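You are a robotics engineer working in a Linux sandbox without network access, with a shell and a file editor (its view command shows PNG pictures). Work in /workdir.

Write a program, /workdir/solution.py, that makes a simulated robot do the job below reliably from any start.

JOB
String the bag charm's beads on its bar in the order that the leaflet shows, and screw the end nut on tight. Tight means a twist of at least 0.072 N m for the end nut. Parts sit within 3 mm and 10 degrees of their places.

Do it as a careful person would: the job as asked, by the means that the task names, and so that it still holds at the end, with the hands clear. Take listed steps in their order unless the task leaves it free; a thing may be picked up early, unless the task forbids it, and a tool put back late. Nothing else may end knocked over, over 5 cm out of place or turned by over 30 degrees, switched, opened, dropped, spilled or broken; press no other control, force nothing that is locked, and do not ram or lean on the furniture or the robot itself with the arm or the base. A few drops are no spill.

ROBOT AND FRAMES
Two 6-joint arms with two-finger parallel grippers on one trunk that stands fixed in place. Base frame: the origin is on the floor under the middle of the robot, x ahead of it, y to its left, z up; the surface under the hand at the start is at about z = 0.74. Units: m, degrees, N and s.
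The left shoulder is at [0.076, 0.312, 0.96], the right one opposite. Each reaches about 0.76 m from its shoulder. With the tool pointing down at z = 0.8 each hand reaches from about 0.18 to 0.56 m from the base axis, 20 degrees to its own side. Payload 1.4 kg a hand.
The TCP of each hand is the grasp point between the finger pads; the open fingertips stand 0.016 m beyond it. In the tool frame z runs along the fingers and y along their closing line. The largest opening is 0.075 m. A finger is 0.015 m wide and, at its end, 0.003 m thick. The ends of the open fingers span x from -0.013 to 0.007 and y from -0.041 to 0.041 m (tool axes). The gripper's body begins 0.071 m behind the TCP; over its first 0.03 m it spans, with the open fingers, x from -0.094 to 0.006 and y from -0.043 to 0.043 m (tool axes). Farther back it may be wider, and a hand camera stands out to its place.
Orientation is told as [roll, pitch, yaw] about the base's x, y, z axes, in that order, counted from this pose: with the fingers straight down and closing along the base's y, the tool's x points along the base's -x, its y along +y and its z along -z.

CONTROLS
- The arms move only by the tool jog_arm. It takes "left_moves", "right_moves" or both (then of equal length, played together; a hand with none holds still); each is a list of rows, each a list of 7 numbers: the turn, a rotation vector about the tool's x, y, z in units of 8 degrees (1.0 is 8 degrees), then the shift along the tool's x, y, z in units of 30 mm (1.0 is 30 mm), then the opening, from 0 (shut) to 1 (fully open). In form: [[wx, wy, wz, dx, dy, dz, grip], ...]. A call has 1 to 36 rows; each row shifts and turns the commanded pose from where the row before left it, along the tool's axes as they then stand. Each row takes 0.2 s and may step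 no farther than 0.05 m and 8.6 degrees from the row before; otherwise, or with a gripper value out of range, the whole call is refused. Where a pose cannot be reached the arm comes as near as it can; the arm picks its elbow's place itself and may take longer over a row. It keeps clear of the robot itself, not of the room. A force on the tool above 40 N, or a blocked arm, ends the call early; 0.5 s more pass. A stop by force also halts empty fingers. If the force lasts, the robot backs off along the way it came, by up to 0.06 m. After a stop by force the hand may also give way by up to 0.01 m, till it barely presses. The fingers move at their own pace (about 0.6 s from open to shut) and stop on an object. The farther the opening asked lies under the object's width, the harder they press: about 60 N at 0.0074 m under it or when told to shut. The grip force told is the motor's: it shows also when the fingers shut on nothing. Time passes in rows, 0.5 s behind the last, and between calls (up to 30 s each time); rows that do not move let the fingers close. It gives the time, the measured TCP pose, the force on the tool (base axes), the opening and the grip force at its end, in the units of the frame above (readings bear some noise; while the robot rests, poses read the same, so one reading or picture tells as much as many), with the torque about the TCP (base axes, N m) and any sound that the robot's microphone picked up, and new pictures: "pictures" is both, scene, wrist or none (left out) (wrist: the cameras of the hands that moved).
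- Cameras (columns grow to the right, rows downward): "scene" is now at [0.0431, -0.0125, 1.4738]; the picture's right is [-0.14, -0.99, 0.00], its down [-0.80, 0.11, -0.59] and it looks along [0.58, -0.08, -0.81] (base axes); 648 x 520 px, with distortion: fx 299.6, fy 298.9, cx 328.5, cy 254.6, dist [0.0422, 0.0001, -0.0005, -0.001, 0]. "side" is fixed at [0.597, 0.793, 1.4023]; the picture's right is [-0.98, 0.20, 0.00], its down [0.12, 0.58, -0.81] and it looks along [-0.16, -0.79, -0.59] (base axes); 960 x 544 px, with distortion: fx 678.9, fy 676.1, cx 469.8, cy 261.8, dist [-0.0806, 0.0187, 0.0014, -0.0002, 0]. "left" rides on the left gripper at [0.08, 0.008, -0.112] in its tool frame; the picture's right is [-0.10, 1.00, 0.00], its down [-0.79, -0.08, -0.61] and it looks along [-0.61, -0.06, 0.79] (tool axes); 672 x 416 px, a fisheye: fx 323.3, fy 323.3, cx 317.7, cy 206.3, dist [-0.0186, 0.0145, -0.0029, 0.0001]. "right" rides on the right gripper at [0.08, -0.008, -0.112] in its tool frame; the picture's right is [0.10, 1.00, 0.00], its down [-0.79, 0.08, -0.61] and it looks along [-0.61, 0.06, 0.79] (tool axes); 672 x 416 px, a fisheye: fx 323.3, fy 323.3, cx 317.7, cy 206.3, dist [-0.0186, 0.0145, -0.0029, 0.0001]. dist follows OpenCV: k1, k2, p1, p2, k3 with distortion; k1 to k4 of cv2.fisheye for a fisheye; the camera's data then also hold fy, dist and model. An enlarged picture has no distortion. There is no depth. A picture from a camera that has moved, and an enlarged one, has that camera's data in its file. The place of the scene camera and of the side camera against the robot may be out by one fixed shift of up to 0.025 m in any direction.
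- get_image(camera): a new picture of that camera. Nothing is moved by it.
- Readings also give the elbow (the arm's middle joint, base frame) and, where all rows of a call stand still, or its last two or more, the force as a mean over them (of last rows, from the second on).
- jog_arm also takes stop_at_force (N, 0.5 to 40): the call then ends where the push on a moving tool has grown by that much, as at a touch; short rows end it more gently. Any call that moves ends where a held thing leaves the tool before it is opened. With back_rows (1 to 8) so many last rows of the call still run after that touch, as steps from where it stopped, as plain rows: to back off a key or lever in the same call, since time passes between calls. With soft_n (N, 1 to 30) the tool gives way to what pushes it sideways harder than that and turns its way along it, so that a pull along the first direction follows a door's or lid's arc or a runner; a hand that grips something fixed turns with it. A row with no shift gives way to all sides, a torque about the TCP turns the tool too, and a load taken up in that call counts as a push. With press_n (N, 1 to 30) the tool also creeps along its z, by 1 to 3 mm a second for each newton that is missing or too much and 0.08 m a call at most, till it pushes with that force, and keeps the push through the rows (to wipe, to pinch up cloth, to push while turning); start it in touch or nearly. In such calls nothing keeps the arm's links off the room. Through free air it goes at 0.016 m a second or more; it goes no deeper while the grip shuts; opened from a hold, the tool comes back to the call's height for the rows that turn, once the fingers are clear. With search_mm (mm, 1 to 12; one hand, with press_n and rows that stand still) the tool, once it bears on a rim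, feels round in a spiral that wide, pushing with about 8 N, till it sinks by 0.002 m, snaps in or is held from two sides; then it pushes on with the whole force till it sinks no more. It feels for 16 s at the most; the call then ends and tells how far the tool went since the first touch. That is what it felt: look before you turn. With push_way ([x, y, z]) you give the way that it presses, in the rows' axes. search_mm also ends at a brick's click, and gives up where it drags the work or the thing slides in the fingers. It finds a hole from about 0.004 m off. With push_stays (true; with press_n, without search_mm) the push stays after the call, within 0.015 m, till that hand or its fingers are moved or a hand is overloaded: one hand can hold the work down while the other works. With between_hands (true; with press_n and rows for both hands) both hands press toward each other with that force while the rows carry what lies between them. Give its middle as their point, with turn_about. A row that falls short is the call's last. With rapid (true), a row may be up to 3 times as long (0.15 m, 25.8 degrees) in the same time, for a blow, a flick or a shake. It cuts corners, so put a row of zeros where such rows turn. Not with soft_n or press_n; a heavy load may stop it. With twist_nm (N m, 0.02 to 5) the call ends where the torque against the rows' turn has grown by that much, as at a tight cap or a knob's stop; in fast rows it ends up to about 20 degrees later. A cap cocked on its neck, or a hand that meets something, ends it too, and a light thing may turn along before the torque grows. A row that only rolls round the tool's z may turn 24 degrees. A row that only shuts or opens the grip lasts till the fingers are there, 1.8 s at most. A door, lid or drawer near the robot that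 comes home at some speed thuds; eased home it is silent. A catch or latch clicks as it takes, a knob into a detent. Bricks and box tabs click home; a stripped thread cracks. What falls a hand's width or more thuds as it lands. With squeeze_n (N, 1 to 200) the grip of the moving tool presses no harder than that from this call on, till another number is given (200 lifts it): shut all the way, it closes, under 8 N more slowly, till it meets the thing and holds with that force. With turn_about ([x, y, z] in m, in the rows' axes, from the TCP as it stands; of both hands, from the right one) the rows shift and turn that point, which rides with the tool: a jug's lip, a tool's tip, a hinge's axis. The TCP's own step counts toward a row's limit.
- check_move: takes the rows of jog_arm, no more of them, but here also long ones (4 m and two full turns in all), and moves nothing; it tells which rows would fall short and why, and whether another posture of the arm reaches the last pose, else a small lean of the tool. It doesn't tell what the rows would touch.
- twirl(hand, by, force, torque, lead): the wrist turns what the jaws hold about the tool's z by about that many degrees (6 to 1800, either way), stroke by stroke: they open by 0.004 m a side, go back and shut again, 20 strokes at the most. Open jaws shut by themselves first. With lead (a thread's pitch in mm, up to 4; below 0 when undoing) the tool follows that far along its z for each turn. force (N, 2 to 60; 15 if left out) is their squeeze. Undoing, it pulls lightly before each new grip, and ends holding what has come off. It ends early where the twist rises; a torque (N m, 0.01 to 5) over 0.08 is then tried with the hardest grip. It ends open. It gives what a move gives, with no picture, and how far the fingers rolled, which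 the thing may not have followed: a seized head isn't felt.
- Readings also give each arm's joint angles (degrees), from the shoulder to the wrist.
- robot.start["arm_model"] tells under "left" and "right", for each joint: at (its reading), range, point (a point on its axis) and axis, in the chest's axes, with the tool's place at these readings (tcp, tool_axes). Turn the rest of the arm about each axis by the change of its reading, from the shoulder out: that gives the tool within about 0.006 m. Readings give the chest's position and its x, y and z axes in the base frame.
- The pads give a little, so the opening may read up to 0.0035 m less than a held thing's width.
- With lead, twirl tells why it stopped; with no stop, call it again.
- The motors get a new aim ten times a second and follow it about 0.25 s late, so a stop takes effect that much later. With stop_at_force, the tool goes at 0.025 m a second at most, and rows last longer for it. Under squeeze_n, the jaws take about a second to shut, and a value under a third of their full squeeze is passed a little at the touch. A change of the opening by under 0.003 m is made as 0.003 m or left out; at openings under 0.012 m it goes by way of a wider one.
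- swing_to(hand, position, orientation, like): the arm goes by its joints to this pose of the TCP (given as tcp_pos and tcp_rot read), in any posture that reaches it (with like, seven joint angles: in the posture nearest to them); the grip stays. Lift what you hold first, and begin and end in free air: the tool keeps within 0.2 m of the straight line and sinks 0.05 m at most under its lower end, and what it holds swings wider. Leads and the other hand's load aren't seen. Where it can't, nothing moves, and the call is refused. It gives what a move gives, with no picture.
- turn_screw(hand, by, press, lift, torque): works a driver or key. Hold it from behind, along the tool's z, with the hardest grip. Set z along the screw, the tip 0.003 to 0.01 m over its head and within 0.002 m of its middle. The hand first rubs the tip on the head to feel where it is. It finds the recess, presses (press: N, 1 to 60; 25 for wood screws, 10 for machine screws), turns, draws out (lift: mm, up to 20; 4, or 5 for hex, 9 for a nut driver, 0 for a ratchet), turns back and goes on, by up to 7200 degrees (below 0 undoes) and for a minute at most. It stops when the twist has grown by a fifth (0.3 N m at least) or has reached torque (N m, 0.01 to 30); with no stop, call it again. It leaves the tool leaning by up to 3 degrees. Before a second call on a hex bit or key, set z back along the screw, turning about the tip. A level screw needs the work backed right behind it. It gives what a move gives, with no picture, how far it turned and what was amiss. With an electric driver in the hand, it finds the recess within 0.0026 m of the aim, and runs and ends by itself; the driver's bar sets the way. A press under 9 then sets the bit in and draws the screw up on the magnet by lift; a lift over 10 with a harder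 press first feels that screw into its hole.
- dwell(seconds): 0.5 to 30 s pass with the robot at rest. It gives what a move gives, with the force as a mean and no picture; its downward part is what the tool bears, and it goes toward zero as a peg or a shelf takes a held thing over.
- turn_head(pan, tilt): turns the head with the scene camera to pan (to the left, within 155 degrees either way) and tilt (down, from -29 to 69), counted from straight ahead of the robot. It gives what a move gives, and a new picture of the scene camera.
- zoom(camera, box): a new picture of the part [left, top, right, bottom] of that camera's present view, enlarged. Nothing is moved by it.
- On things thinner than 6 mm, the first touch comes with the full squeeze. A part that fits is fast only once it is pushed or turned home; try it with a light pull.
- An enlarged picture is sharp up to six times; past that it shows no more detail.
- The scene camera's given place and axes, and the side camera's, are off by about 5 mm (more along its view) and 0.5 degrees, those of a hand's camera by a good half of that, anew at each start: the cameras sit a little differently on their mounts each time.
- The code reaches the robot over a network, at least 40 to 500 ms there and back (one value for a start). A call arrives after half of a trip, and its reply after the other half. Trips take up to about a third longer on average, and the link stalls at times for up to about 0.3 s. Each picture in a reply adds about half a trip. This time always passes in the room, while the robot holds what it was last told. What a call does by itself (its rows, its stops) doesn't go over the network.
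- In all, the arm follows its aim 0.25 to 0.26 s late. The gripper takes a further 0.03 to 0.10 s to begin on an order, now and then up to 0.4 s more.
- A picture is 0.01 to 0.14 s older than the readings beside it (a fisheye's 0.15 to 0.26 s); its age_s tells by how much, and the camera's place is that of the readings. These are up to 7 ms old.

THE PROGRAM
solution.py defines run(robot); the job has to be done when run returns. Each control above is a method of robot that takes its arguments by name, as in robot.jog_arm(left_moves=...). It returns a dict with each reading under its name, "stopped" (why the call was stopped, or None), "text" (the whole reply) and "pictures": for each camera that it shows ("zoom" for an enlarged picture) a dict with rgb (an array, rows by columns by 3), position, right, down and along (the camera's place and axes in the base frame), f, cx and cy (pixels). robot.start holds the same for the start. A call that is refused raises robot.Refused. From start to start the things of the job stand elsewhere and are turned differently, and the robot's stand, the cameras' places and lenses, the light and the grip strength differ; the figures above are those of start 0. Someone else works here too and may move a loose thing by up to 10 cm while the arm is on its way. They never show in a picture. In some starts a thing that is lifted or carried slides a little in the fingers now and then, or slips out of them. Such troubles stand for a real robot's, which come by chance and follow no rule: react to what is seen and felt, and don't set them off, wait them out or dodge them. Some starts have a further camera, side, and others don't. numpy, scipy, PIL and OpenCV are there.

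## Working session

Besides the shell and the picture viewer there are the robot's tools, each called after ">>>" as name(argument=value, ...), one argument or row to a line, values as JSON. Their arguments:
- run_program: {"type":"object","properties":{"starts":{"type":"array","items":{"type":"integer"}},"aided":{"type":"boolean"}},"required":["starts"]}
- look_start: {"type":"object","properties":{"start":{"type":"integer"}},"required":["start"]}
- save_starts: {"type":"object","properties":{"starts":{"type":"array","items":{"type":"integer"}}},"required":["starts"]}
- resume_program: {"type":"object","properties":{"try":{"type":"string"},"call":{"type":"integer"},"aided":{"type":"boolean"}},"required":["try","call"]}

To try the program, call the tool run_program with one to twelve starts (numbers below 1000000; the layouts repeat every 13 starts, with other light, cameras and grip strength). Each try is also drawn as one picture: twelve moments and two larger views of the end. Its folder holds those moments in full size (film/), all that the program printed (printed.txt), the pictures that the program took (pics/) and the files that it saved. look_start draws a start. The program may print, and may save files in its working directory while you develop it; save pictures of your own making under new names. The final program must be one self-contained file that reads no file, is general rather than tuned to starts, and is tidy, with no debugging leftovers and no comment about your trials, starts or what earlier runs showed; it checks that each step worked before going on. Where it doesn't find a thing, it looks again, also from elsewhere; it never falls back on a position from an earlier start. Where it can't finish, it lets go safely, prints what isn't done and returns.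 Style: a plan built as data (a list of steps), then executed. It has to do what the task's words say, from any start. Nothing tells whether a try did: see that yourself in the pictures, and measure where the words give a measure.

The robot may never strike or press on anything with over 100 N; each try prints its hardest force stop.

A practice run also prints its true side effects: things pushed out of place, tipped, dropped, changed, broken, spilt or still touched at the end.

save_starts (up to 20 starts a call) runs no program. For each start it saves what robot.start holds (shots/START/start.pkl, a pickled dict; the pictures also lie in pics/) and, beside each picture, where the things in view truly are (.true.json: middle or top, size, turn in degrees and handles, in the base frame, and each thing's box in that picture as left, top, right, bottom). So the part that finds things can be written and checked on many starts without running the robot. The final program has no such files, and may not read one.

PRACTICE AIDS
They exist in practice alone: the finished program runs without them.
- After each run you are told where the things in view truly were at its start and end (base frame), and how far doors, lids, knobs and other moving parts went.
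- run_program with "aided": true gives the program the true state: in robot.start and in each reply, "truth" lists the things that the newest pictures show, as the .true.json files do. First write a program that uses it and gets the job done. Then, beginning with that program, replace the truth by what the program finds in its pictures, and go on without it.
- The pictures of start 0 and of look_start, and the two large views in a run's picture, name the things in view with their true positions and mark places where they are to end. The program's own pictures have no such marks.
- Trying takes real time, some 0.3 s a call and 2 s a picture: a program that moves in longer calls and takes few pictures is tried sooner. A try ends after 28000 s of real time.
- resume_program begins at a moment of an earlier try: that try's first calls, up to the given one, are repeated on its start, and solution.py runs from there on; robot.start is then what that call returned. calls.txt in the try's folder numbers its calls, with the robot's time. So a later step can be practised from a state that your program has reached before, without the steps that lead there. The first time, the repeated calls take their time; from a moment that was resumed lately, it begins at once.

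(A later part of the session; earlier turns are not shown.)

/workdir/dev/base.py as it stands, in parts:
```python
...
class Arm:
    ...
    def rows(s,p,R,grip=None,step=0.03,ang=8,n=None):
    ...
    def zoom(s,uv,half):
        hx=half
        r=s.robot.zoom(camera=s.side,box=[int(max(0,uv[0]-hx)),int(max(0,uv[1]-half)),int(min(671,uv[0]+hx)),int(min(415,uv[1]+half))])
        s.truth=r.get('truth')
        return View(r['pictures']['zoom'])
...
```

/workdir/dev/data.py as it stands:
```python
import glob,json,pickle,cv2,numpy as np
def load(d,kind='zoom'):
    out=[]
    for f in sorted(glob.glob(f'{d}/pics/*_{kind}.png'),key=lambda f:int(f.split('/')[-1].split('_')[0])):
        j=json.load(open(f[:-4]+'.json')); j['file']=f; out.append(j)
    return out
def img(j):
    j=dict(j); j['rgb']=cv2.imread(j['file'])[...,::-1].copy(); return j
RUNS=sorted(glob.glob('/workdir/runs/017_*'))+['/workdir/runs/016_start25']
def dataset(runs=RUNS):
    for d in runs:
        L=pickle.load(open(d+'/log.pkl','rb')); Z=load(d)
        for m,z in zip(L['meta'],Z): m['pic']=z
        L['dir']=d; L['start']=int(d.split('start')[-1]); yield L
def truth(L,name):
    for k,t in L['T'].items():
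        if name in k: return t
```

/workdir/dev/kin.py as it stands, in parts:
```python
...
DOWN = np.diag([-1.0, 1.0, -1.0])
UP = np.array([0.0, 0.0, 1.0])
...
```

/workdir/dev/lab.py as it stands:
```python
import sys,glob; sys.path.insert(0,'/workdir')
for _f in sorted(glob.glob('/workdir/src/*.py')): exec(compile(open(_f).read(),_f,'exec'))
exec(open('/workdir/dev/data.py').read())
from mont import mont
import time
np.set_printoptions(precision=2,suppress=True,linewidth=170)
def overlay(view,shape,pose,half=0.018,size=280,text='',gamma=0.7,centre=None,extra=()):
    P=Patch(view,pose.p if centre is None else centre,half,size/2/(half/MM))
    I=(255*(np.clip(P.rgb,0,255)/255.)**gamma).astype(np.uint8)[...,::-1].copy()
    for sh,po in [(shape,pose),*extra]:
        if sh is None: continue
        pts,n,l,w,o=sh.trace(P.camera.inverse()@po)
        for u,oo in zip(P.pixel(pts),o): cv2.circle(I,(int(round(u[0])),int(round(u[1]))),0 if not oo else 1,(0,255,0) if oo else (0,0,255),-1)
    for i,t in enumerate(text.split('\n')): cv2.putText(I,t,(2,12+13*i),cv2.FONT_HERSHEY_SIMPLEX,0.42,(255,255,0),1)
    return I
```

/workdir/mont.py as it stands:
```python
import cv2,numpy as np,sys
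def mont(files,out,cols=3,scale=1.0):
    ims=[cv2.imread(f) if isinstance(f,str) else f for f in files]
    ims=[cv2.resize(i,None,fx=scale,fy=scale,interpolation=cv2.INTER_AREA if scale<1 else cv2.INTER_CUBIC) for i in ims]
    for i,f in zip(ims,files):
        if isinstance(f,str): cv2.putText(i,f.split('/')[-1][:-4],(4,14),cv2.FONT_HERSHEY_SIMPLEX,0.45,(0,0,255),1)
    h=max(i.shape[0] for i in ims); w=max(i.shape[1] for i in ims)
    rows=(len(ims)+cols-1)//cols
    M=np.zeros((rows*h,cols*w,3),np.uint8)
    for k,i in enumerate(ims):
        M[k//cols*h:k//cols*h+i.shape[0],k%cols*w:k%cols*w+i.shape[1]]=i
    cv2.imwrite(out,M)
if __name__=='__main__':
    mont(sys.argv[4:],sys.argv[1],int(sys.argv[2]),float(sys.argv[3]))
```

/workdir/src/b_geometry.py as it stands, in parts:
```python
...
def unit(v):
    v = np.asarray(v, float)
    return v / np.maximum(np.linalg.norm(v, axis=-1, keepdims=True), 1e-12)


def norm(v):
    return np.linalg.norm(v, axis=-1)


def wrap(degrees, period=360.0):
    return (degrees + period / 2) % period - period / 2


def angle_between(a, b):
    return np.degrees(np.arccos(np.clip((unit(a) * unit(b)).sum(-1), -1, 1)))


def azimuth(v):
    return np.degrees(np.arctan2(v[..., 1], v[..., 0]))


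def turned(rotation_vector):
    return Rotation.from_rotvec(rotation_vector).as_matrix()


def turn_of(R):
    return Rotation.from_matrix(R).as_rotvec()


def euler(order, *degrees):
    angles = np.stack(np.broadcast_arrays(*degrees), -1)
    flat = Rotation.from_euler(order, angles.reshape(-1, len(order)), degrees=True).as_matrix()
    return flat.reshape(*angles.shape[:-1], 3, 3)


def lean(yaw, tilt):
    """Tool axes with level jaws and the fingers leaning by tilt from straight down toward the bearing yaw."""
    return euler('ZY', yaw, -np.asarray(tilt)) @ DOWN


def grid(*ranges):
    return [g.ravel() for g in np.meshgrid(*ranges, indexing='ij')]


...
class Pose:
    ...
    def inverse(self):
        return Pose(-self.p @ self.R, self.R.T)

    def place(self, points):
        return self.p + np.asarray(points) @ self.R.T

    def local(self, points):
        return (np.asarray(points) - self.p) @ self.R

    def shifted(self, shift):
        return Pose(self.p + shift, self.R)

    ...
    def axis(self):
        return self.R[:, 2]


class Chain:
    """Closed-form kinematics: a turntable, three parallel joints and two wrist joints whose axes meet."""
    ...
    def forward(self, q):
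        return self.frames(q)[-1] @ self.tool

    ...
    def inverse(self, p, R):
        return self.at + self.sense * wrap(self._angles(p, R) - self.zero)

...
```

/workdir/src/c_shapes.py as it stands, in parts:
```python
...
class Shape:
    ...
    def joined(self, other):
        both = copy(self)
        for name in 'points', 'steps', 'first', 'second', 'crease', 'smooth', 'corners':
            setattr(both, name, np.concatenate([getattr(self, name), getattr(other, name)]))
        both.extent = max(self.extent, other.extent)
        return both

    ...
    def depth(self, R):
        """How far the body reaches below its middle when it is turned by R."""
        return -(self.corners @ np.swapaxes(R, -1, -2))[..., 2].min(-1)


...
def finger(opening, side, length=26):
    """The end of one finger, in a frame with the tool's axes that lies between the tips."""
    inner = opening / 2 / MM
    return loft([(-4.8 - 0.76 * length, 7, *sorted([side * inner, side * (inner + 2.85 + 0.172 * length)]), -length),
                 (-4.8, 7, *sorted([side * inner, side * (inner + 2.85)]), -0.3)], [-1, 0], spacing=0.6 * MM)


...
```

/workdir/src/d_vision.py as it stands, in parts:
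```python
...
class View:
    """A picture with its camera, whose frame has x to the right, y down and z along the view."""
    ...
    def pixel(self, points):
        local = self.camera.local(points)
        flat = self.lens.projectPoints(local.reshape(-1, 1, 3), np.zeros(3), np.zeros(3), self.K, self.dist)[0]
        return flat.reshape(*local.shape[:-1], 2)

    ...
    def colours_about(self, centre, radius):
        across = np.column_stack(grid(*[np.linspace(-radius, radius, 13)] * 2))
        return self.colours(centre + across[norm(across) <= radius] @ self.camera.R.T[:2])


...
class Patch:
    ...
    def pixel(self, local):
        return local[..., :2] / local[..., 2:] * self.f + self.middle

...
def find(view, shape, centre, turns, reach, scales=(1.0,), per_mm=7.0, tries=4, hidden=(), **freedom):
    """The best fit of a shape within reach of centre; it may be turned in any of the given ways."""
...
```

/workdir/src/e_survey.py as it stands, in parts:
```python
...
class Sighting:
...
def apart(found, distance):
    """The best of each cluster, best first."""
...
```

```bash
cd /workdir && cat > src/f_arm.py <<'E'


# --------------------------------------------------------------------------------------------------- arms

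class Trouble(Exception):
    """A step did not work as meant."""


TIPS = np.array([0.0, 0.0, 0.016])
CORNER = np.array([0.005, 0.0, 0.016])
WIDEST = 0.075


class Arm:
    """One arm with its hand and camera. Poses are those of the arm's own readings."""
    ROW_SHIFT, ROW_TURN, ROWS = 0.03, 8.0, 36

    def __init__(self, robot, side):
        self.robot, self.side, self.sign = robot, side, 1 if side == 'left' else -1
        self.chain = Chain(robot.start, side)
        self._read(robot.start)
        self.aim, self.opening = self.pose, WIDEST
        self.lag = Pose(np.zeros(3), np.eye(3))
        self.lens = robot.start['pictures'].get(side) or robot.get_image(camera=side)['pictures'][side]
        self.mount = self.pose.inverse() @ View(self.lens).camera
        self.mount_error, self.grey = np.zeros(3), np.full(3, 128.0)
        self.kind = self.hold = None

    def _read(self, reply):
        self.pose = Pose(np.array(reply[self.side + '_tcp_pos']), euler('xyz', *reply[self.side + '_tcp_rot']) @ DOWN)
        self.width, self.torque = reply[self.side + '_width'], np.array(reply[self.side + '_ft_torque'])

    def _rows(self, goal):
        """Rows from the present aim to a goal, rounded as the controller rounds them."""
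        turn = np.degrees(norm(turn_of(self.aim.R.T @ goal.R)))
        for left in range(int(max(norm(goal.p - self.aim.p) / 0.045, turn / 8.3)) + 1, 0, -1):
            shift = np.round(self.aim.local(goal.p) / left, 4)
            turn = np.round(np.degrees(turn_of(self.aim.R.T @ goal.R)) / left, 1)
            self.aim = self.aim @ Pose(shift, turned(np.radians(turn)))
            yield [float(v) for v in (*turn / self.ROW_TURN, *shift / self.ROW_SHIFT, self.opening / WIDEST)]

    def _play(self, rows, **options):
        for first in range(0, len(rows), self.ROWS):
            try:
                reply = self.robot.jog_arm(**{self.side + '_moves': rows[first:first + self.ROWS]}, **options)
            except self.robot.Refused as refusal:
                self.aim = self.pose
                raise Trouble(f'the {self.side} arm refused a move: {refusal}')
            self._read(reply)
            if reply.get('sound'): log('sound', reply['sound'])  #DEV
            if reply['stopped']:
                self.aim = self.pose
                raise Trouble(f'the {self.side} arm stopped: {reply["stopped"]}')

    def move(self, *goals):
        self._play([row for goal in goals for row in self._rows(goal)])

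    def shift(self, way, step=4 * MM):
        """Moves the aim in a straight line, by about step a row."""
        count, begin = int(norm(way) / step) + 1, self.aim
        self.move(*[begin.shifted(way * min(k / count, 1)) for k in range(1, count + 2)])

    def grip(self, opening, **options):
        self.opening = min(opening, WIDEST)
        self._play([[0.0] * 6 + [self.opening / WIDEST]] * 2, **options)

    def ease(self, goal, by_way_of=()):
        """Comes down to a pose with each joint turning the same way every time, and allows for the last lag."""
        aim = Pose(goal.p - self.lag.p, self.lag.R.T @ goal.R)
        q = self.chain.inverse(aim.p, aim.R)
        rise = self.chain.inverse(aim.p + 15 * MM * UP, aim.R) - q
        rise = np.where(rise < -0.1, -1, 1) * np.clip(np.abs(rise), 1.3, 8.0)
        exact = self.chain.forward(q).inverse() @ aim
        self.move(*by_way_of, *[self.chain.forward(q + part * rise) @ exact for part in (1, 1, 0.6, 0.3, 0.1, 0, 0, 0)])
        lag = self.pose.p - aim.p
        if norm(lag) > 0.035:
            self.aim = self.aim.shifted(lag / 2)
            raise Trouble(f'the {self.side} arm fell short by {norm(lag) / MM:.0f} mm')
        self.lag = Pose(lag, self.pose.R @ aim.R.T)

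    def settle(self, point, tolerance=1.0 * MM, rounds=4):
        """Brings the tool to a point close by, adding what is missing to the aim."""
        for _ in range(rounds):
            missing = point - self.pose.p
            if norm(missing) < tolerance:
                break
            self.shift(0.85 * missing)

    @property
    def eye(self):
        return self.pose.place(self.mount.p + self.mount_error)

    def look(self, centre, half):
        """An enlarged picture from the hand's camera of what lies within half of centre."""
        whole = View(self.lens, Pose(self.eye, self.pose.R @ self.mount.R))
        size = np.array(whole.rgb.shape[1::-1]) - 1
        radius = int(np.clip(whole.K[0, 0] * half / norm(centre - self.eye), 56, size.min() // 2))
        middle = np.clip(whole.pixel(centre), radius, size - radius).astype(int)
        box = [int(v) for v in (*middle - radius, *middle + radius)]
        reply = self.robot.zoom(camera=self.side, box=box)
        keep(reply)  #DEV
        view = View(reply['pictures']['zoom'])
        view.camera = view.camera.shifted(self.pose.R @ self.mount_error)
        return view

    def calibrate(self):
        """Finds where the camera sits on its mount from how it sees the fingertips, and how it sees the table."""
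        self.grip(0.05)
        tips = self.pose.place(TIPS)
        view = self.look(tips - 0.008 * self.pose.axis, 0.052)
        jaws = finger(self.width, 1).joined(finger(self.width, -1))
        fit = find(view, jaws, tips, [self.pose.R], 0.012, np.arange(0.91, 1.1, 0.03), 6, 3, depth=0.01, tilt=0.5)
        log(self.side, 'mount', (TIPS - self.pose.local(fit.pose.p)) / MM, fit.outline)  #DEV
        if fit.outline < 0.55:
            raise Trouble(f'the {self.side} camera does not show the fingertips')
        self.mount_error = self.mount_error + TIPS - self.pose.local(fit.pose.p)
        self.grey = np.median(view.colours_about(tips + 0.02 * self.pose.axis, 0.02), 0)

    def fingers(self):
        """The corners of both fingers in the tool's frame."""
        return [finger(self.width, side, 45).corners + TIPS for side in (1, -1)]
E
```

```text
(no output)
```

```bash
cd /workdir && cat > src/g_site.py <<'E'


# ----------------------------------------------------------------------------------------------- the site

def hand_balls(opening):
    """Rows of centre and radius, in the tool's frame, of balls that cover a hand; the large ones allow a margin."""
    balls = [(x, side * (opening / 2 / MM + 1.5), 14.5, 1.5) for x in (4.5, 1.5, -1.5, -4.5, -7) for side in (1, -1)]
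    for z in 11, 7, 2, -4, -11, -20, -31, -44, -58:
        radius = np.interp(z, [-58, -10, 16], [13, 3.7, 1.5])
        balls += [(x, side * (opening / 2 / MM + radius), z, radius)
                  for x in (7 - min(radius, 5), -7 - 0.8 * (16 - z) + radius) for side in (1, -1)]
    balls += [(x, y, -86, 26) for x in (-78, -44, -10) for y in (-26, 0, 26)]
    balls += [(-44, 0, -125, 48), (-44, 0, -166, 50), (15, 0, -112, 24), (48, 0, -112, 24), (80, 0, -112, 29)]
    return np.array(balls) * MM


def carried(balls, p, R):
    """The centres of the balls for each tool pose."""
    return p[..., None, :] + balls[:, :3] @ np.swapaxes(R, -1, -2)


@dataclass
class Solid:
    """A box, given by its middle and half sizes, grown by radius about its own z."""
    pose: Pose
    half: tuple
    radius: float = 0.0

    @classmethod
    def post(cls, foot, radius, height):
        return cls(Pose(foot + UP * height / 2, np.eye(3)), (0, 0, height / 2), radius)

    def distance(self, points):
        over = np.abs(self.pose.local(points)) - self.half
        plan = norm(np.maximum(over[..., :2], 0)) + np.minimum(over[..., :2].max(-1), 0) - self.radius
        return np.where((plan > 0) & (over[..., 2] > 0), np.hypot(plan, over[..., 2]), np.maximum(plan, over[..., 2]))


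def clearance(solids, balls, p, R):
    centres = carried(balls, p, R)
    return np.min([(solid.distance(centres) - balls[:, 3]).min(-1) for solid in solids], axis=0)


class Site:
    """What stands where, as the scene camera saw it, and the ways of the arms around it."""
    PLINTH = Solid(Pose(np.array([-0.2, 0, 0.67]), np.eye(3)), (0.38, 0.8, 0.19))
    HALF_WIDTH = 0.6

    def __init__(self, arms):
        self.arms = arms
        self.furniture = None
        self.sightings = []
        self.offset = np.zeros(3)

    def other(self, arm):
        return self.arms[1 - self.arms.index(arm)]

    def best(self, kind):
        return next((sighting for sighting in self.sightings if sighting.kind is kind), None)

    def forget(self, sighting):
        self.sightings = [other for other in self.sightings if other is not sighting]

    def solids(self, but=None, bar=True):
        """Everything to keep clear of, but for one sighting."""
        furniture = self.furniture
        solids = [self.PLINTH, Solid(Pose(np.array([0.5, 0, TABLE - 0.1]), np.eye(3)), (1, 1, 0.1)),
                  Solid(furniture.leaflet, LEAFLET.corners.max(0) + 6 * MM)]
        solids += [Solid(Pose(furniture.block.p + [0, side * (self.HALF_WIDTH + 0.2), 0], np.eye(3)), (1, 0.2, 1))
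                   for side in (1, -1)]
        solids += [Solid(top, np.abs(shape.corners).max(0) * [1, 1, 0.5] + [0, 0, 0]) for top, shape in
                   [(pose.shifted(UP * shape.bottom / 2), shape) for pose, shape in furniture.tops]]
        if bar:
            solids.append(Solid.post(furniture.block.p, 0.016, BAR_ABOVE_BLOCK))
        posts = [(pin, 2 * MM, 7 * MM) for board in furniture.boards for pin in board.place(PINS)
                 if but is None or norm((pin - but.pose.p)[:2]) > 5 * MM]
        for sighting in self.sightings:
            if sighting is not but and (sighting.score > 20 or sighting is self.best(sighting.kind)):
                rise = sighting.kind.shape.depth(sighting.pose.R)
                posts.append((sighting.pose.p - rise * UP, sighting.kind.shape.radius + 2 * MM, 2 * rise))
        return solids + [Solid.post(*post) for post in posts]

    def hand_solids(self, pose, opening=0.04):
        balls = hand_balls(opening)
        balls = balls[(balls[:, 3] > 4.5 * MM) | (balls[:, 2] > 12 * MM) & (balls[:, 0] > 3 * MM)]
        return [Solid.post(centre - UP * radius, radius, 2 * radius)
                for centre, radius in zip(pose.place(balls[:, :3]), balls[:, 3])]

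    def route(self, arm, goal):
        """The shortest of a few ways to a goal, raised or drawn in, that keeps clear of everything."""
        solids = self.solids() + self.hand_solids(self.other(arm).pose) if self.furniture else [self.PLINTH]
        balls = hand_balls(max(arm.width, arm.opening))
        if arm.kind:
            balls = np.vstack([balls, [*arm.hold.p, arm.kind.shape.extent]])
        ends = [arm.pose, goal]
        needed = [min(0.014, clearance(solids, balls, end.p, end.R) - 2 * MM) for end in ends]
        ways = []
        for height in 0.0, 0.81, 0.85, 0.89, 0.93, 0.97, 1.02:
            for pulls in (0, 0), (0.07, 0), (0, 0.07), (0.07, 0.07), (0.15, 0.15):
                lifted = [end.shifted(UP * max(height - end.p[2], 0)) for end in ends]
                drawn = [end.shifted(unit((arm.chain.base - end.p) * [1, 1, 0]) * pull) for end, pull in zip(lifted, pulls)]
                for way in ([ends[0], lifted[0], *drawn, lifted[1], ends[1]], [ends[0], *drawn, ends[1]]):
                    ways.append(way)
        best, best_gap = None, -np.inf
        for way in sorted(ways, key=lambda way: norm(np.diff([pose.p for pose in way], axis=0)).sum()):
            if min(arm.chain.margin(pose.p, pose.R) for pose in way[1:-1]) < min(2.0, arm.chain.margin(arm.pose.p, arm.pose.R)):
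                continue
            legs = [joint_line(arm.chain, *leg) for leg in zip(way, way[1:])]
            p, R = (np.array([getattr(pose, part) for leg in legs for pose in leg]) for part in 'pR')
            wanted = np.min([need + 0.2 * norm(p - end.p) for need, end in zip(needed, ends)] + [p[:, 0] * 0 + 0.014], 0)
            gap = (clearance(solids, balls, p, R) - wanted).min() if len(p) else 0.0
            if gap > best_gap:
                best, best_gap = legs, gap
            if gap >= 0:
                break
        if best_gap < -0.012:
            raise Trouble(f'the {arm.side} arm has no clear way')
        if best_gap < 0: log('tight route', best_gap / MM)  #DEV
        stride = 2 if arm.kind else 3
        return [pose for leg in best if leg for pose in leg[stride - 1:-1:stride] + leg[-1:] * 2]

    def travel(self, arm, goal):
        arm.ease(goal, [pose.shifted(-arm.lag.p) for pose in self.route(arm, goal.shifted(15 * MM * UP))])

    def park(self, arm):
        """Takes a hand out of the way and out of the scene camera's view."""
        y = self.furniture.block.p[1] + arm.sign * 0.4 if self.furniture else arm.sign * 0.33
        goal = Pose(np.array([0.25, y, 0.98]), lean(0, 0))
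        if norm(goal.p - arm.pose.p) > 0.02:
            arm.move(*self.route(arm, goal))


def joint_line(chain, begin, end):
    """Poses a short way apart from begin to end, along which the joints turn evenly."""
    first, last = chain.inverse(begin.p, begin.R), chain.inverse(end.p, end.R)
    count = int(np.ceil(max(norm(end.p - begin.p) / 0.013, np.abs(last - first).max() / 3) - 0.05))
    return [chain.forward(first + (last - first) * (k + 1) / count) for k in range(count)]
E
cat > src/h_plan.py <<'E'


# ---------------------------------------------------------------------------------------- choosing grasps

LEANS = np.array([-33, -24, -15, -6, 3, 12, 21, 30, 35, 40, 45])
THREADING_LEANS = (30, 35, 40, 45)
REGRASP_COST = 6.0
UPRIGHT = 13.0


def upward(shape, axis):
    return -axis if shape.mirrored and axis[2] < 0 else axis


def tilt_of(shape, axis):
    return angle_between(upward(shape, axis), UP)


def over_foot(foot, yaw, tilt, rise=0.0, ahead=0.0):
    """Tool positions and axes that put the fingers' lowest edge just over a foot point."""
    R = lean(yaw, tilt)
    edge = TIPS + np.interp(tilt, [-30, 0, 35], [-6 * MM, 0, CORNER[0]])[..., None] * [1, 0, 0]
    forward = euler('Z', yaw)[..., 0]
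    p = foot + np.asarray(2 * MM + rise)[..., None] * UP + np.asarray(ahead)[..., None] * forward
    return p - (R @ edge[..., None])[..., 0], R


def reach_cost(arm, p, R, lifts):
    margin = np.min([arm.chain.margin(p + lift * UP, R) for lift in lifts], axis=0)
    return np.where(margin > 5, np.maximum(22 - margin, 0) / 9, np.inf)


@dataclass
class Grasp:
    arm: Arm
    yaw: float
    tilt: float
    rise: float
    ahead: float
    opening: float
    cost: float

    def pose(self, shape, part):
        return Pose(*over_foot(part.p - shape.depth(part.R) * UP, self.yaw, self.tilt, self.rise, self.ahead))

    def like(self, other):
        return self.arm is other.arm and abs(wrap(self.yaw - other.yaw)) < 16 and abs(self.tilt - other.tilt) < 11


def jaw_cost(shape, part, closing):
    """How badly jaws closing along these level directions would seat on a part."""
    if shape is ROUND:
        return 0.0 * closing[:, 0]
    if tilt_of(shape, part.axis) > 35:
        off = np.abs(wrap(azimuth(closing) - azimuth(part.axis), 90))
        return 0.0 * off if shape is MELON else np.where(off < 13, off / 8, np.inf)
    if not shape.sides:
        return 0.0 * closing[:, 0]
    pitch = 360 / shape.sides
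    return (np.abs(wrap(azimuth(closing @ part.R) - pitch / 2, pitch)) / 25) ** 2


def grasps(site, arm, sighting):
    """For each bearing and lean of the hand, the best way to take a part without touching anything else."""
    shape, part = sighting.kind.shape, sighting.pose
    yaws = np.arange(-180, 180, 6) + (azimuth(part.axis) if tilt_of(shape, part.axis) > UPRIGHT else 0)
    yaw, tilt = grid(wrap(yaws), LEANS)
    foot = part.p - shape.depth(part.R) * UP
    p, R = over_foot(foot, yaw, tilt)
    cost = (reach_cost(arm, p, R, (0, 0.06)) + jaw_cost(shape, part, R[..., 1])
            + np.abs(wrap(yaw - azimuth(part.p - arm.chain.base))) / 120 + np.abs(tilt - 38) / 60)
    yaw, tilt, cost = (column[np.isfinite(cost)] for column in (yaw, tilt, cost))
    solids = [solid for solid in site.solids(but=sighting) if solid.distance(part.p) < 0.22]
    across = np.ptp(shape.corners @ part.R.T @ lean(yaw, tilt)[..., 1].T, axis=0)
    variants = [(rise * MM, ahead * MM, play * MM) for rise in (0, 2, 4) for ahead in (0, 3, -3) for play in (15, 9)]
    costs = []
    for rise, ahead, play in variants:
        p, R = over_foot(foot + 3 * MM * UP, yaw, tilt, rise, ahead)
        gap = clearance(solids, hand_balls(np.median(across) + play), p, R) / MM if len(yaw) else cost
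        shallow = max(0.0, rise + abs(ahead) + 6 * MM - shape.depth(part.R)) / MM
        costs.append(cost + np.maximum(3.5 - gap, 0) * 1.2 + np.where(gap < -1, np.inf, 0) + 0.4 * shallow
                     + (rise + abs(ahead)) / (5 * MM) + (15 * MM - play) / (8 * MM))
    costs = np.array(costs)
    return [Grasp(arm, yaw[k], tilt[k], *variants[best][:2], across[k] + variants[best][2], costs[best, k])
            for k, best in enumerate(costs.argmin(0)) if np.isfinite(costs[best, k])]


@dataclass
class Station:
    """How to work at the bar: the holding hand's bearing, how far it can turn a nut, and the watching hand's pose."""
    cost: float = np.inf
    yaw: float = 0.0
    sweep: float = 0.0
    watch: Pose = None


def watch_pose(site, watcher, holding, yaw):
    """The cost and pose from which the watcher's camera sees the bar's tip across the holding hand's own view."""
    across, distance, dip, aside = grid(np.arange(70, 131, 10), [0.19, 0.215, 0.24, 0.27], [15, 22], np.arange(-36, 37, 12))
    bearing = yaw - watcher.sign * across
    eye = site.furniture.tip - euler('ZY', bearing, dip)[..., 0] * distance[:, None]
    R = lean(bearing + aside, 55)
    p = eye - R @ watcher.mount.p
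    cost = (reach_cost(watcher, p, R, (0, 0.02)) + np.abs(across - 105) / 25 + (distance - 0.19) / 0.06
            + np.abs(aside) / 70 + dip / 50)
    near = np.argsort(cost)[:60]
    gap = clearance(site.hand_solids(holding) + site.solids()[:5], hand_balls(0.05), p[near], R[near])
    cost = cost[near] + np.where(gap > 0.015, np.maximum(0.035 - gap, 0) / 0.015, np.inf)
    best = near[cost.argmin()]
    return cost.min(), Pose(p[best], R[best])


def station(site, arm, tilt, turning):
    yaws = np.arange(-110, 111, 10)
    p, R = over_foot(site.furniture.tip, yaws, tilt + 0 * yaws)
    costs = reach_cost(arm, p, R, (-0.015, 0.045))
    best = Station()
    for k in np.flatnonzero(np.isfinite(costs)):
        sweep = min(90, 10 * (k - np.flatnonzero(np.append(True, np.isinf(costs[:k]))).max()))
        cost, watch = watch_pose(site, site.other(arm), Pose(p[k], R[k]), yaws[k])
        cost += costs[k] + ((90 - sweep) / 15 if sweep >= 40 else np.inf) if turning else costs[k]
        if cost < best.cost:
            best = Station(cost, yaws[k], sweep, watch)
    return best


class Bench:
    """Free places on the table to set a part down for a better grasp, with what each way of reaching them costs."""
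    YAWS = np.arange(-180, 180, 12)

    def __init__(self, site, sighting, stations):
        solids = site.solids(but=sighting)
        spots = np.column_stack(grid(np.arange(0.3, 0.47, 0.03), np.arange(-0.3, 0.31, 0.04), [TABLE]))
        room = np.min([solid.distance(spots + 8 * MM * UP) for solid in solids[2:]], axis=0)
        self.spots = spots[room > 0.035]
        spot, yaw, tilt = grid(np.arange(len(self.spots)), self.YAWS, LEANS)
        p, R = over_foot(self.spots[spot], yaw, tilt)
        large = hand_balls(0.035)[hand_balls(0.035)[:, 3] > 6 * MM]
        self.costs = {}
        for arm in site.arms:
            cost = reach_cost(arm, p, R, (0, 0.06)) + np.abs(wrap(yaw - azimuth(p - arm.chain.base))) / 120
            open_ = np.isfinite(cost)
            cost[open_] += np.where(clearance(solids, large, p[open_], R[open_]) > 6 * MM, 0, np.inf)
            self.costs[arm] = cost.reshape(len(self.spots), len(self.YAWS), len(LEANS))
        self.to_bar = np.min([self.costs[arm][..., list(LEANS).index(tilt)].min(1) + place.cost
                              for (arm, tilt), place in stations.items()], axis=0)
        self.to_stand = np.min([costs[..., -1] for costs in self.costs.values()], axis=0)

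    def best_put(self, arm, shape, axis, origin):
        """The cost, spot, bearing and lean for setting down a part whose axis is given in the tool's frame."""
        best = (np.inf,)
        carry = norm(self.spots - origin)[:, None] / 0.5
        for k, R in enumerate(lean(0, LEANS)):
            way = upward(shape, R @ axis)
            off = angle_between(way, UP)
            if off < 17:
                onward = np.minimum(self.to_bar, self.to_bar.min() + REGRASP_COST)[:, None] + off / 8
            else:
                ends = (0, 180) if shape.mirrored and off > 84 else (0,)
                stand = np.min([np.roll(self.to_stand, -round((azimuth(-way) + end) / 12), 1) for end in ends], axis=0)
                astray = min(abs(off - rest) for rest in shape.rests[1:])
                onward = REGRASP_COST + self.to_bar.min() + np.minimum(stand, REGRASP_COST) + (astray / 7) ** 2
            cost = self.costs[arm][..., k] + onward + carry
            if cost.min() < best[0]:
                spot, yaw = np.unravel_index(cost.argmin(), cost.shape)
                best = (cost.min(), self.spots[spot], self.YAWS[yaw], LEANS[k])
        return best


def choose_grasp(site, sighting, stations, failed, present=None):
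    """The grasp that gets a part onto the bar most surely, and whether it can go there without being set down."""
    shape = sighting.kind.shape
    options = [grasp for arm in site.arms for grasp in grasps(site, arm, sighting)]
    for grasp in options:
        grasp.cost += 2.5 * sum(grasp.like(other) for other in failed)
        grasp.cost -= 1.5 * (present is not None and grasp.like(present))
    upright = tilt_of(shape, sighting.pose.axis) < UPRIGHT
    plans = [(grasp.cost + stations[grasp.arm, grasp.tilt].cost, grasp, True) for grasp in options
             if upright and grasp.tilt in THREADING_LEANS]
    if min([plan[0] for plan in plans], default=np.inf) > min(place.cost for place in stations.values()) + REGRASP_COST:
        bench = Bench(site, sighting, stations)
        plans += [(grasp.cost + REGRASP_COST + bench.best_put(
            grasp.arm, shape, lean(grasp.yaw, grasp.tilt).T @ sighting.pose.axis, sighting.pose.p)[0], grasp, False)
            for grasp in options]
    cost, grasp, to_bar = min(plans, key=lambda plan: plan[0], default=(np.inf, None, False))
    if not np.isfinite(cost):
        raise Trouble(f'no hand can take the {sighting.kind.name} where it lies')
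    return grasp, to_bar
E
cat > /tmp/p.py <<'E'
exec(open('/workdir/dev/lab.py').read())
def log(*a): print(*a)
class R_: pass
rb=R_(); rb.start=pickle.load(open(sorted(glob.glob('/workdir/shots/*/start.pkl'))[0],'rb'))
FF=pickle.load(open('/tmp/ff.pkl','rb')); K={k.name:k for k in BEADS+[END_NUT]}
def mksite(o):
    arms=[Arm(rb,'left'),Arm(rb,'right')]; site=Site(arms); F=site.furniture=FF[o['start']]
    site.sightings=apart([Sighting(K[n],Pose(p,R),s) for n,p,R,s,pic in o['S']],0.012)
    off=(np.array(o['T']['charm bar']['centre'] if 'charm bar' in o['T'] else F.block.p)-F.block.p)*[1,1,0]
    for po in [F.leaflet,F.block,*F.boards]+[s.pose for s in site.sightings]: po.p=po.p+off
    return site
if __name__=='__main__':
  for o in pickle.load(open('/tmp/sv.pkl','rb'))[int(sys.argv[1]):int(sys.argv[2])]:
    site=mksite(o); t0=time.time()
    ST={tu:{(a,t):station(site,a,t,tu) for a in site.arms for t in THREADING_LEANS} for tu in (False,True)}
    print(o['start']%13,'bar',round(site.furniture.tip[1]*1e3),'|',' '.join(f"{a.side[0]}{t}:{s.cost:.1f}@{s.yaw}" for (a,t),s in ST[False].items()),'| nut',' '.join(f"{a.side[0]}{t}:{s.cost:.1f}@{s.yaw}/{s.sweep}" for (a,t),s in ST[True].items() if t>=40),f"{time.time()-t0:.1f}s")
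    s='   '
    for n in ['gold spacer bead','teal round bead','white hexagon bead','pink melon bead','yellow cube bead','purple round bead','black spacer bead','end nut']:
        x=site.best(K[n]); st=ST[n=='end nut']; s+=f" {n[:2]}:"
        for it in range(4):
            try: g,direct=choose_grasp(site,x,st,[])
            except Trouble as e: s+='FAIL'; break
            s+=f"{g.arm.side[0]}{g.yaw:.0f}/{g.tilt}"+(f"[{g.cost:.0f}]" if g.cost>2.5 else '')
            if direct: break
            Rg=lean(g.yaw,g.tilt); c,spot,yaw,tl=Bench(site,x,st).best_put(g.arm,x.kind.shape,Rg.T@x.pose.axis,x.pose.p)
            Rn=lean(yaw,tl)@Rg.T@x.pose.R
            if tilt_of(x.kind.shape,Rn[:,2])<20: Rn=np.eye(3)
            x.pose=Pose(spot+UP*x.kind.shape.depth(Rn),Rn); s+=f">({spot[0]*100:.0f},{spot[1]*100:.0f}){yaw}/{tl} "
        site.forget(x)
    print(s,f"{time.time()-t0:.0f}s")
E
timeout 550 python /tmp/p.py 0 13
```

```text
0 bar 5 | l30:inf@0.0 l35:1.6@-30 l40:1.3@-30 l45:1.3@-30 r30:inf@0.0 r35:2.0@30 r40:1.3@20 r45:1.3@20 | nut l40:3.4@0/70 l45:2.5@10/90 r40:3.9@60/60 r45:2.1@70/80 1.3s
    go:l-12/40 te:r12/40 wh:r18/40 pi:l-6/40 ye:l-30/40 pu:l-12/40 bl:r0/45 en:r18/45 4s
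1 bar 55 | l30:1.7@-30 l35:1.3@-30 l40:1.3@-30 l45:1.3@-30 r30:inf@0.0 r35:inf@0.0 r40:2.3@40 r45:1.3@20 | nut l40:2.5@10/90 l45:2.5@10/90 r40:inf@0.0/0.0 r45:3.5@60/60 1.4s
    go:l-18/40 te:r33/45>(39,-22)84/-33 l-60/40 wh:r27/30>(42,-6)36/3 l-54/45>(39,-6)-144/-33 l-60/40 pi:l-6/40 ye:l36/40 pu:l-18/40 bl:r9/45[3]>(39,-22)84/-33 l-60/40 en:r72/40>(45,-2)-36/45 r54/45>(45,-2)132/-33 l-42/40 24s
2 bar 105 | l30:1.4@-40 l35:1.3@-40 l40:1.3@-40 l45:1.3@-40 r30:inf@0.0 r35:inf@0.0 r40:inf@0.0 r45:2.9@40 | nut l40:2.9@10/90 l45:2.9@10/90 r40:inf@0.0/0.0 r45:inf@0.0/0.0 1.4s
    go:l0/40 te:l-29/35>(42,2)-60/3 l-31/45>(39,6)-120/-33 l-36/40 wh:r-12/45 pi:l18/40 ye:l-6/40 pu:l-6/45 bl:l48/40 en:r-8/40>(33,-18)84/-33 l-60/40 17s
3 bar -45 | l30:inf@0.0 l35:inf@0.0 l40:1.8@-30 l45:1.3@-30 r30:2.0@30 r35:1.3@20 r40:1.3@20 r45:1.3@20 | nut l40:5.5@-20/40 l45:3.4@-10/60 r40:1.9@70/90 r45:1.4@60/90 1.4s
    go:l-12/45 te:r6/40 wh:r108/35 pi:l-30/45 ye:r54/45 pu:l-12/45 bl:r6/40 en:r-6/45 4s
4 bar 155 | l30:1.4@-40 l35:1.3@-70 l40:1.3@-70 l45:1.3@-80 r30:inf@0.0 r35:inf@0.0 r40:inf@0.0 r45:inf@0.0 | nut l40:2.9@10/90 l45:2.9@10/90 r40:inf@0.0/0.0 r45:inf@0.0/0.0 1.5s
    go:l-74/40[4]>(45,22)-96/-33 l-12/40 te:r-14/40>(42,-14)24/-6 l-44/45>(39,-6)-144/-33 l-48/40 wh:l-6/40 pi:l-12/40 ye:l42/40 pu:l12/40 bl:l0/45[3] en:r61/45>(45,-14)108/-33 l-48/40 20s
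5 bar 5 | l30:inf@0.0 l35:1.6@-30 l40:1.3@-30 l45:1.3@-30 r30:inf@0.0 r35:2.0@30 r40:1.3@20 r45:1.3@20 | nut l40:3.4@0/70 l45:2.5@10/90 r40:3.9@60/60 r45:2.1@70/80 1.3s
    go:l-12/40 te:r12/40 wh:r30/40 pi:l-12/40 ye:l-86/45>(45,30)84/-33 l-42/40 pu:l-82/45>(42,14)-24/-6 l-24/40 bl:l-48/40 en:r-30/45 11s
6 bar 5 | l30:inf@0.0 l35:1.6@-30 l40:1.3@-30 l45:1.3@-30 r30:inf@0.0 r35:2.0@30 r40:1.3@20 r45:1.3@20 | nut l40:3.4@0/70 l45:2.5@10/90 r40:3.9@60/60 r45:2.1@70/80 1.3s
    go:l-6/40 te:r60/-6>(45,-30)0/45 r0/40 wh:r-6/40 pi:l-18/40 ye:r36/40 pu:l67/45>(45,30)0/-6 l0/40 bl:l-42/40 en:r24/45 11s
7 bar -45 | l30:inf@0.0 l35:inf@0.0 l40:1.8@-30 l45:1.3@-30 r30:2.0@30 r35:1.3@20 r40:1.3@20 r45:1.3@20 | nut l40:5.5@-20/40 l45:3.4@-10/60 r40:1.9@70/90 r45:1.4@60/90 1.3s
    go:l-3/35[4]>(45,2)-36/45 r42/40 te:r6/40 wh:r33/40>(42,-14)108/-33 l-60/45 pi:l-30/45 ye:l-24/45 pu:l-20/-15>(42,14)-24/45 r48/40 bl:r84/40 en:r-6/45 14s
8 bar 5 | l30:inf@0.0 l35:1.6@-30 l40:1.3@-30 l45:1.3@-30 r30:inf@0.0 r35:2.0@30 r40:1.3@20 r45:1.3@20 | nut l40:3.4@0/70 l45:2.5@10/90 r40:3.9@60/60 r45:2.1@70/80 1.2s
    go:l-18/40 te:l-42/40 wh:r30/40 pi:l-6/40 ye:l16/45>(42,14)60/-33 r48/40 pu:l31/35>(42,18)-24/45 r77/45>(33,-2)48/-6 l-48/40 bl:r90/45[3] en:r24/45 13s
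9 bar 5 | l30:inf@0.0 l35:1.6@-30 l40:1.3@-30 l45:1.3@-30 r30:inf@0.0 r35:2.0@30 r40:1.3@20 r45:1.3@20 | nut l40:3.4@0/70 l45:2.5@10/90 r40:3.9@60/60 r45:2.1@70/80 1.2s
    go:l-12/40 te:r90/35 wh:r-12/40 pi:l-18/40 ye:l0/40 pu:l-6/40 bl:l-48/40 en:r6/45 4s
10 bar 55 | l30:1.7@-30 l35:1.3@-30 l40:1.3@-30 l45:1.3@-30 r30:inf@0.0 r35:inf@0.0 r40:2.3@40 r45:1.3@20 | nut l40:2.5@10/90 l45:2.5@10/90 r40:inf@0.0/0.0 r45:3.5@60/60 1.3s
    go:l-6/40 te:l-42/40 wh:r54/45 pi:l-18/40 ye:l-42/40 pu:l7/40>(42,30)36/3 l-6/45>(39,30)-72/-33 l0/40 bl:r90/40[4] en:r-4/40>(45,-22)24/45 l-66/45>(39,-6)-144/-33 l-48/40 16s
11 bar 105 | l30:1.4@-40 l35:1.3@-40 l40:1.3@-40 l45:1.3@-40 r30:inf@0.0 r35:inf@0.0 r40:inf@0.0 r45:2.9@40 | nut l40:2.9@10/90 l45:2.9@10/90 r40:inf@0.0/0.0 r45:inf@0.0/0.0 1.3s
    go:l-6/45>(39,22)-84/-33 l-12/40 te:l-48/40 wh:l-18/40 pi:l-6/40 ye:l60/40 pu:l-73/35>(39,30)0/-15 l0/40 bl:l-42/40 en:l-36/40 10s
12 bar -45 | l30:inf@0.0 l35:inf@0.0 l40:1.8@-30 l45:1.3@-30 r30:2.0@30 r35:1.3@20 r40:1.3@20 r45:1.3@20 | nut l40:5.5@-20/40 l45:3.4@-10/60 r40:1.9@70/90 r45:1.4@60/90 1.3s
    go:r42/45 te:r-53/-6>(42,-14)24/45 r24/40 wh:r-24/40 pi:l-24/45 ye:l12/40[3]>(42,14)60/-33 r48/40 pu:r54/40 bl:r18/40 en:r12/45 11s
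```

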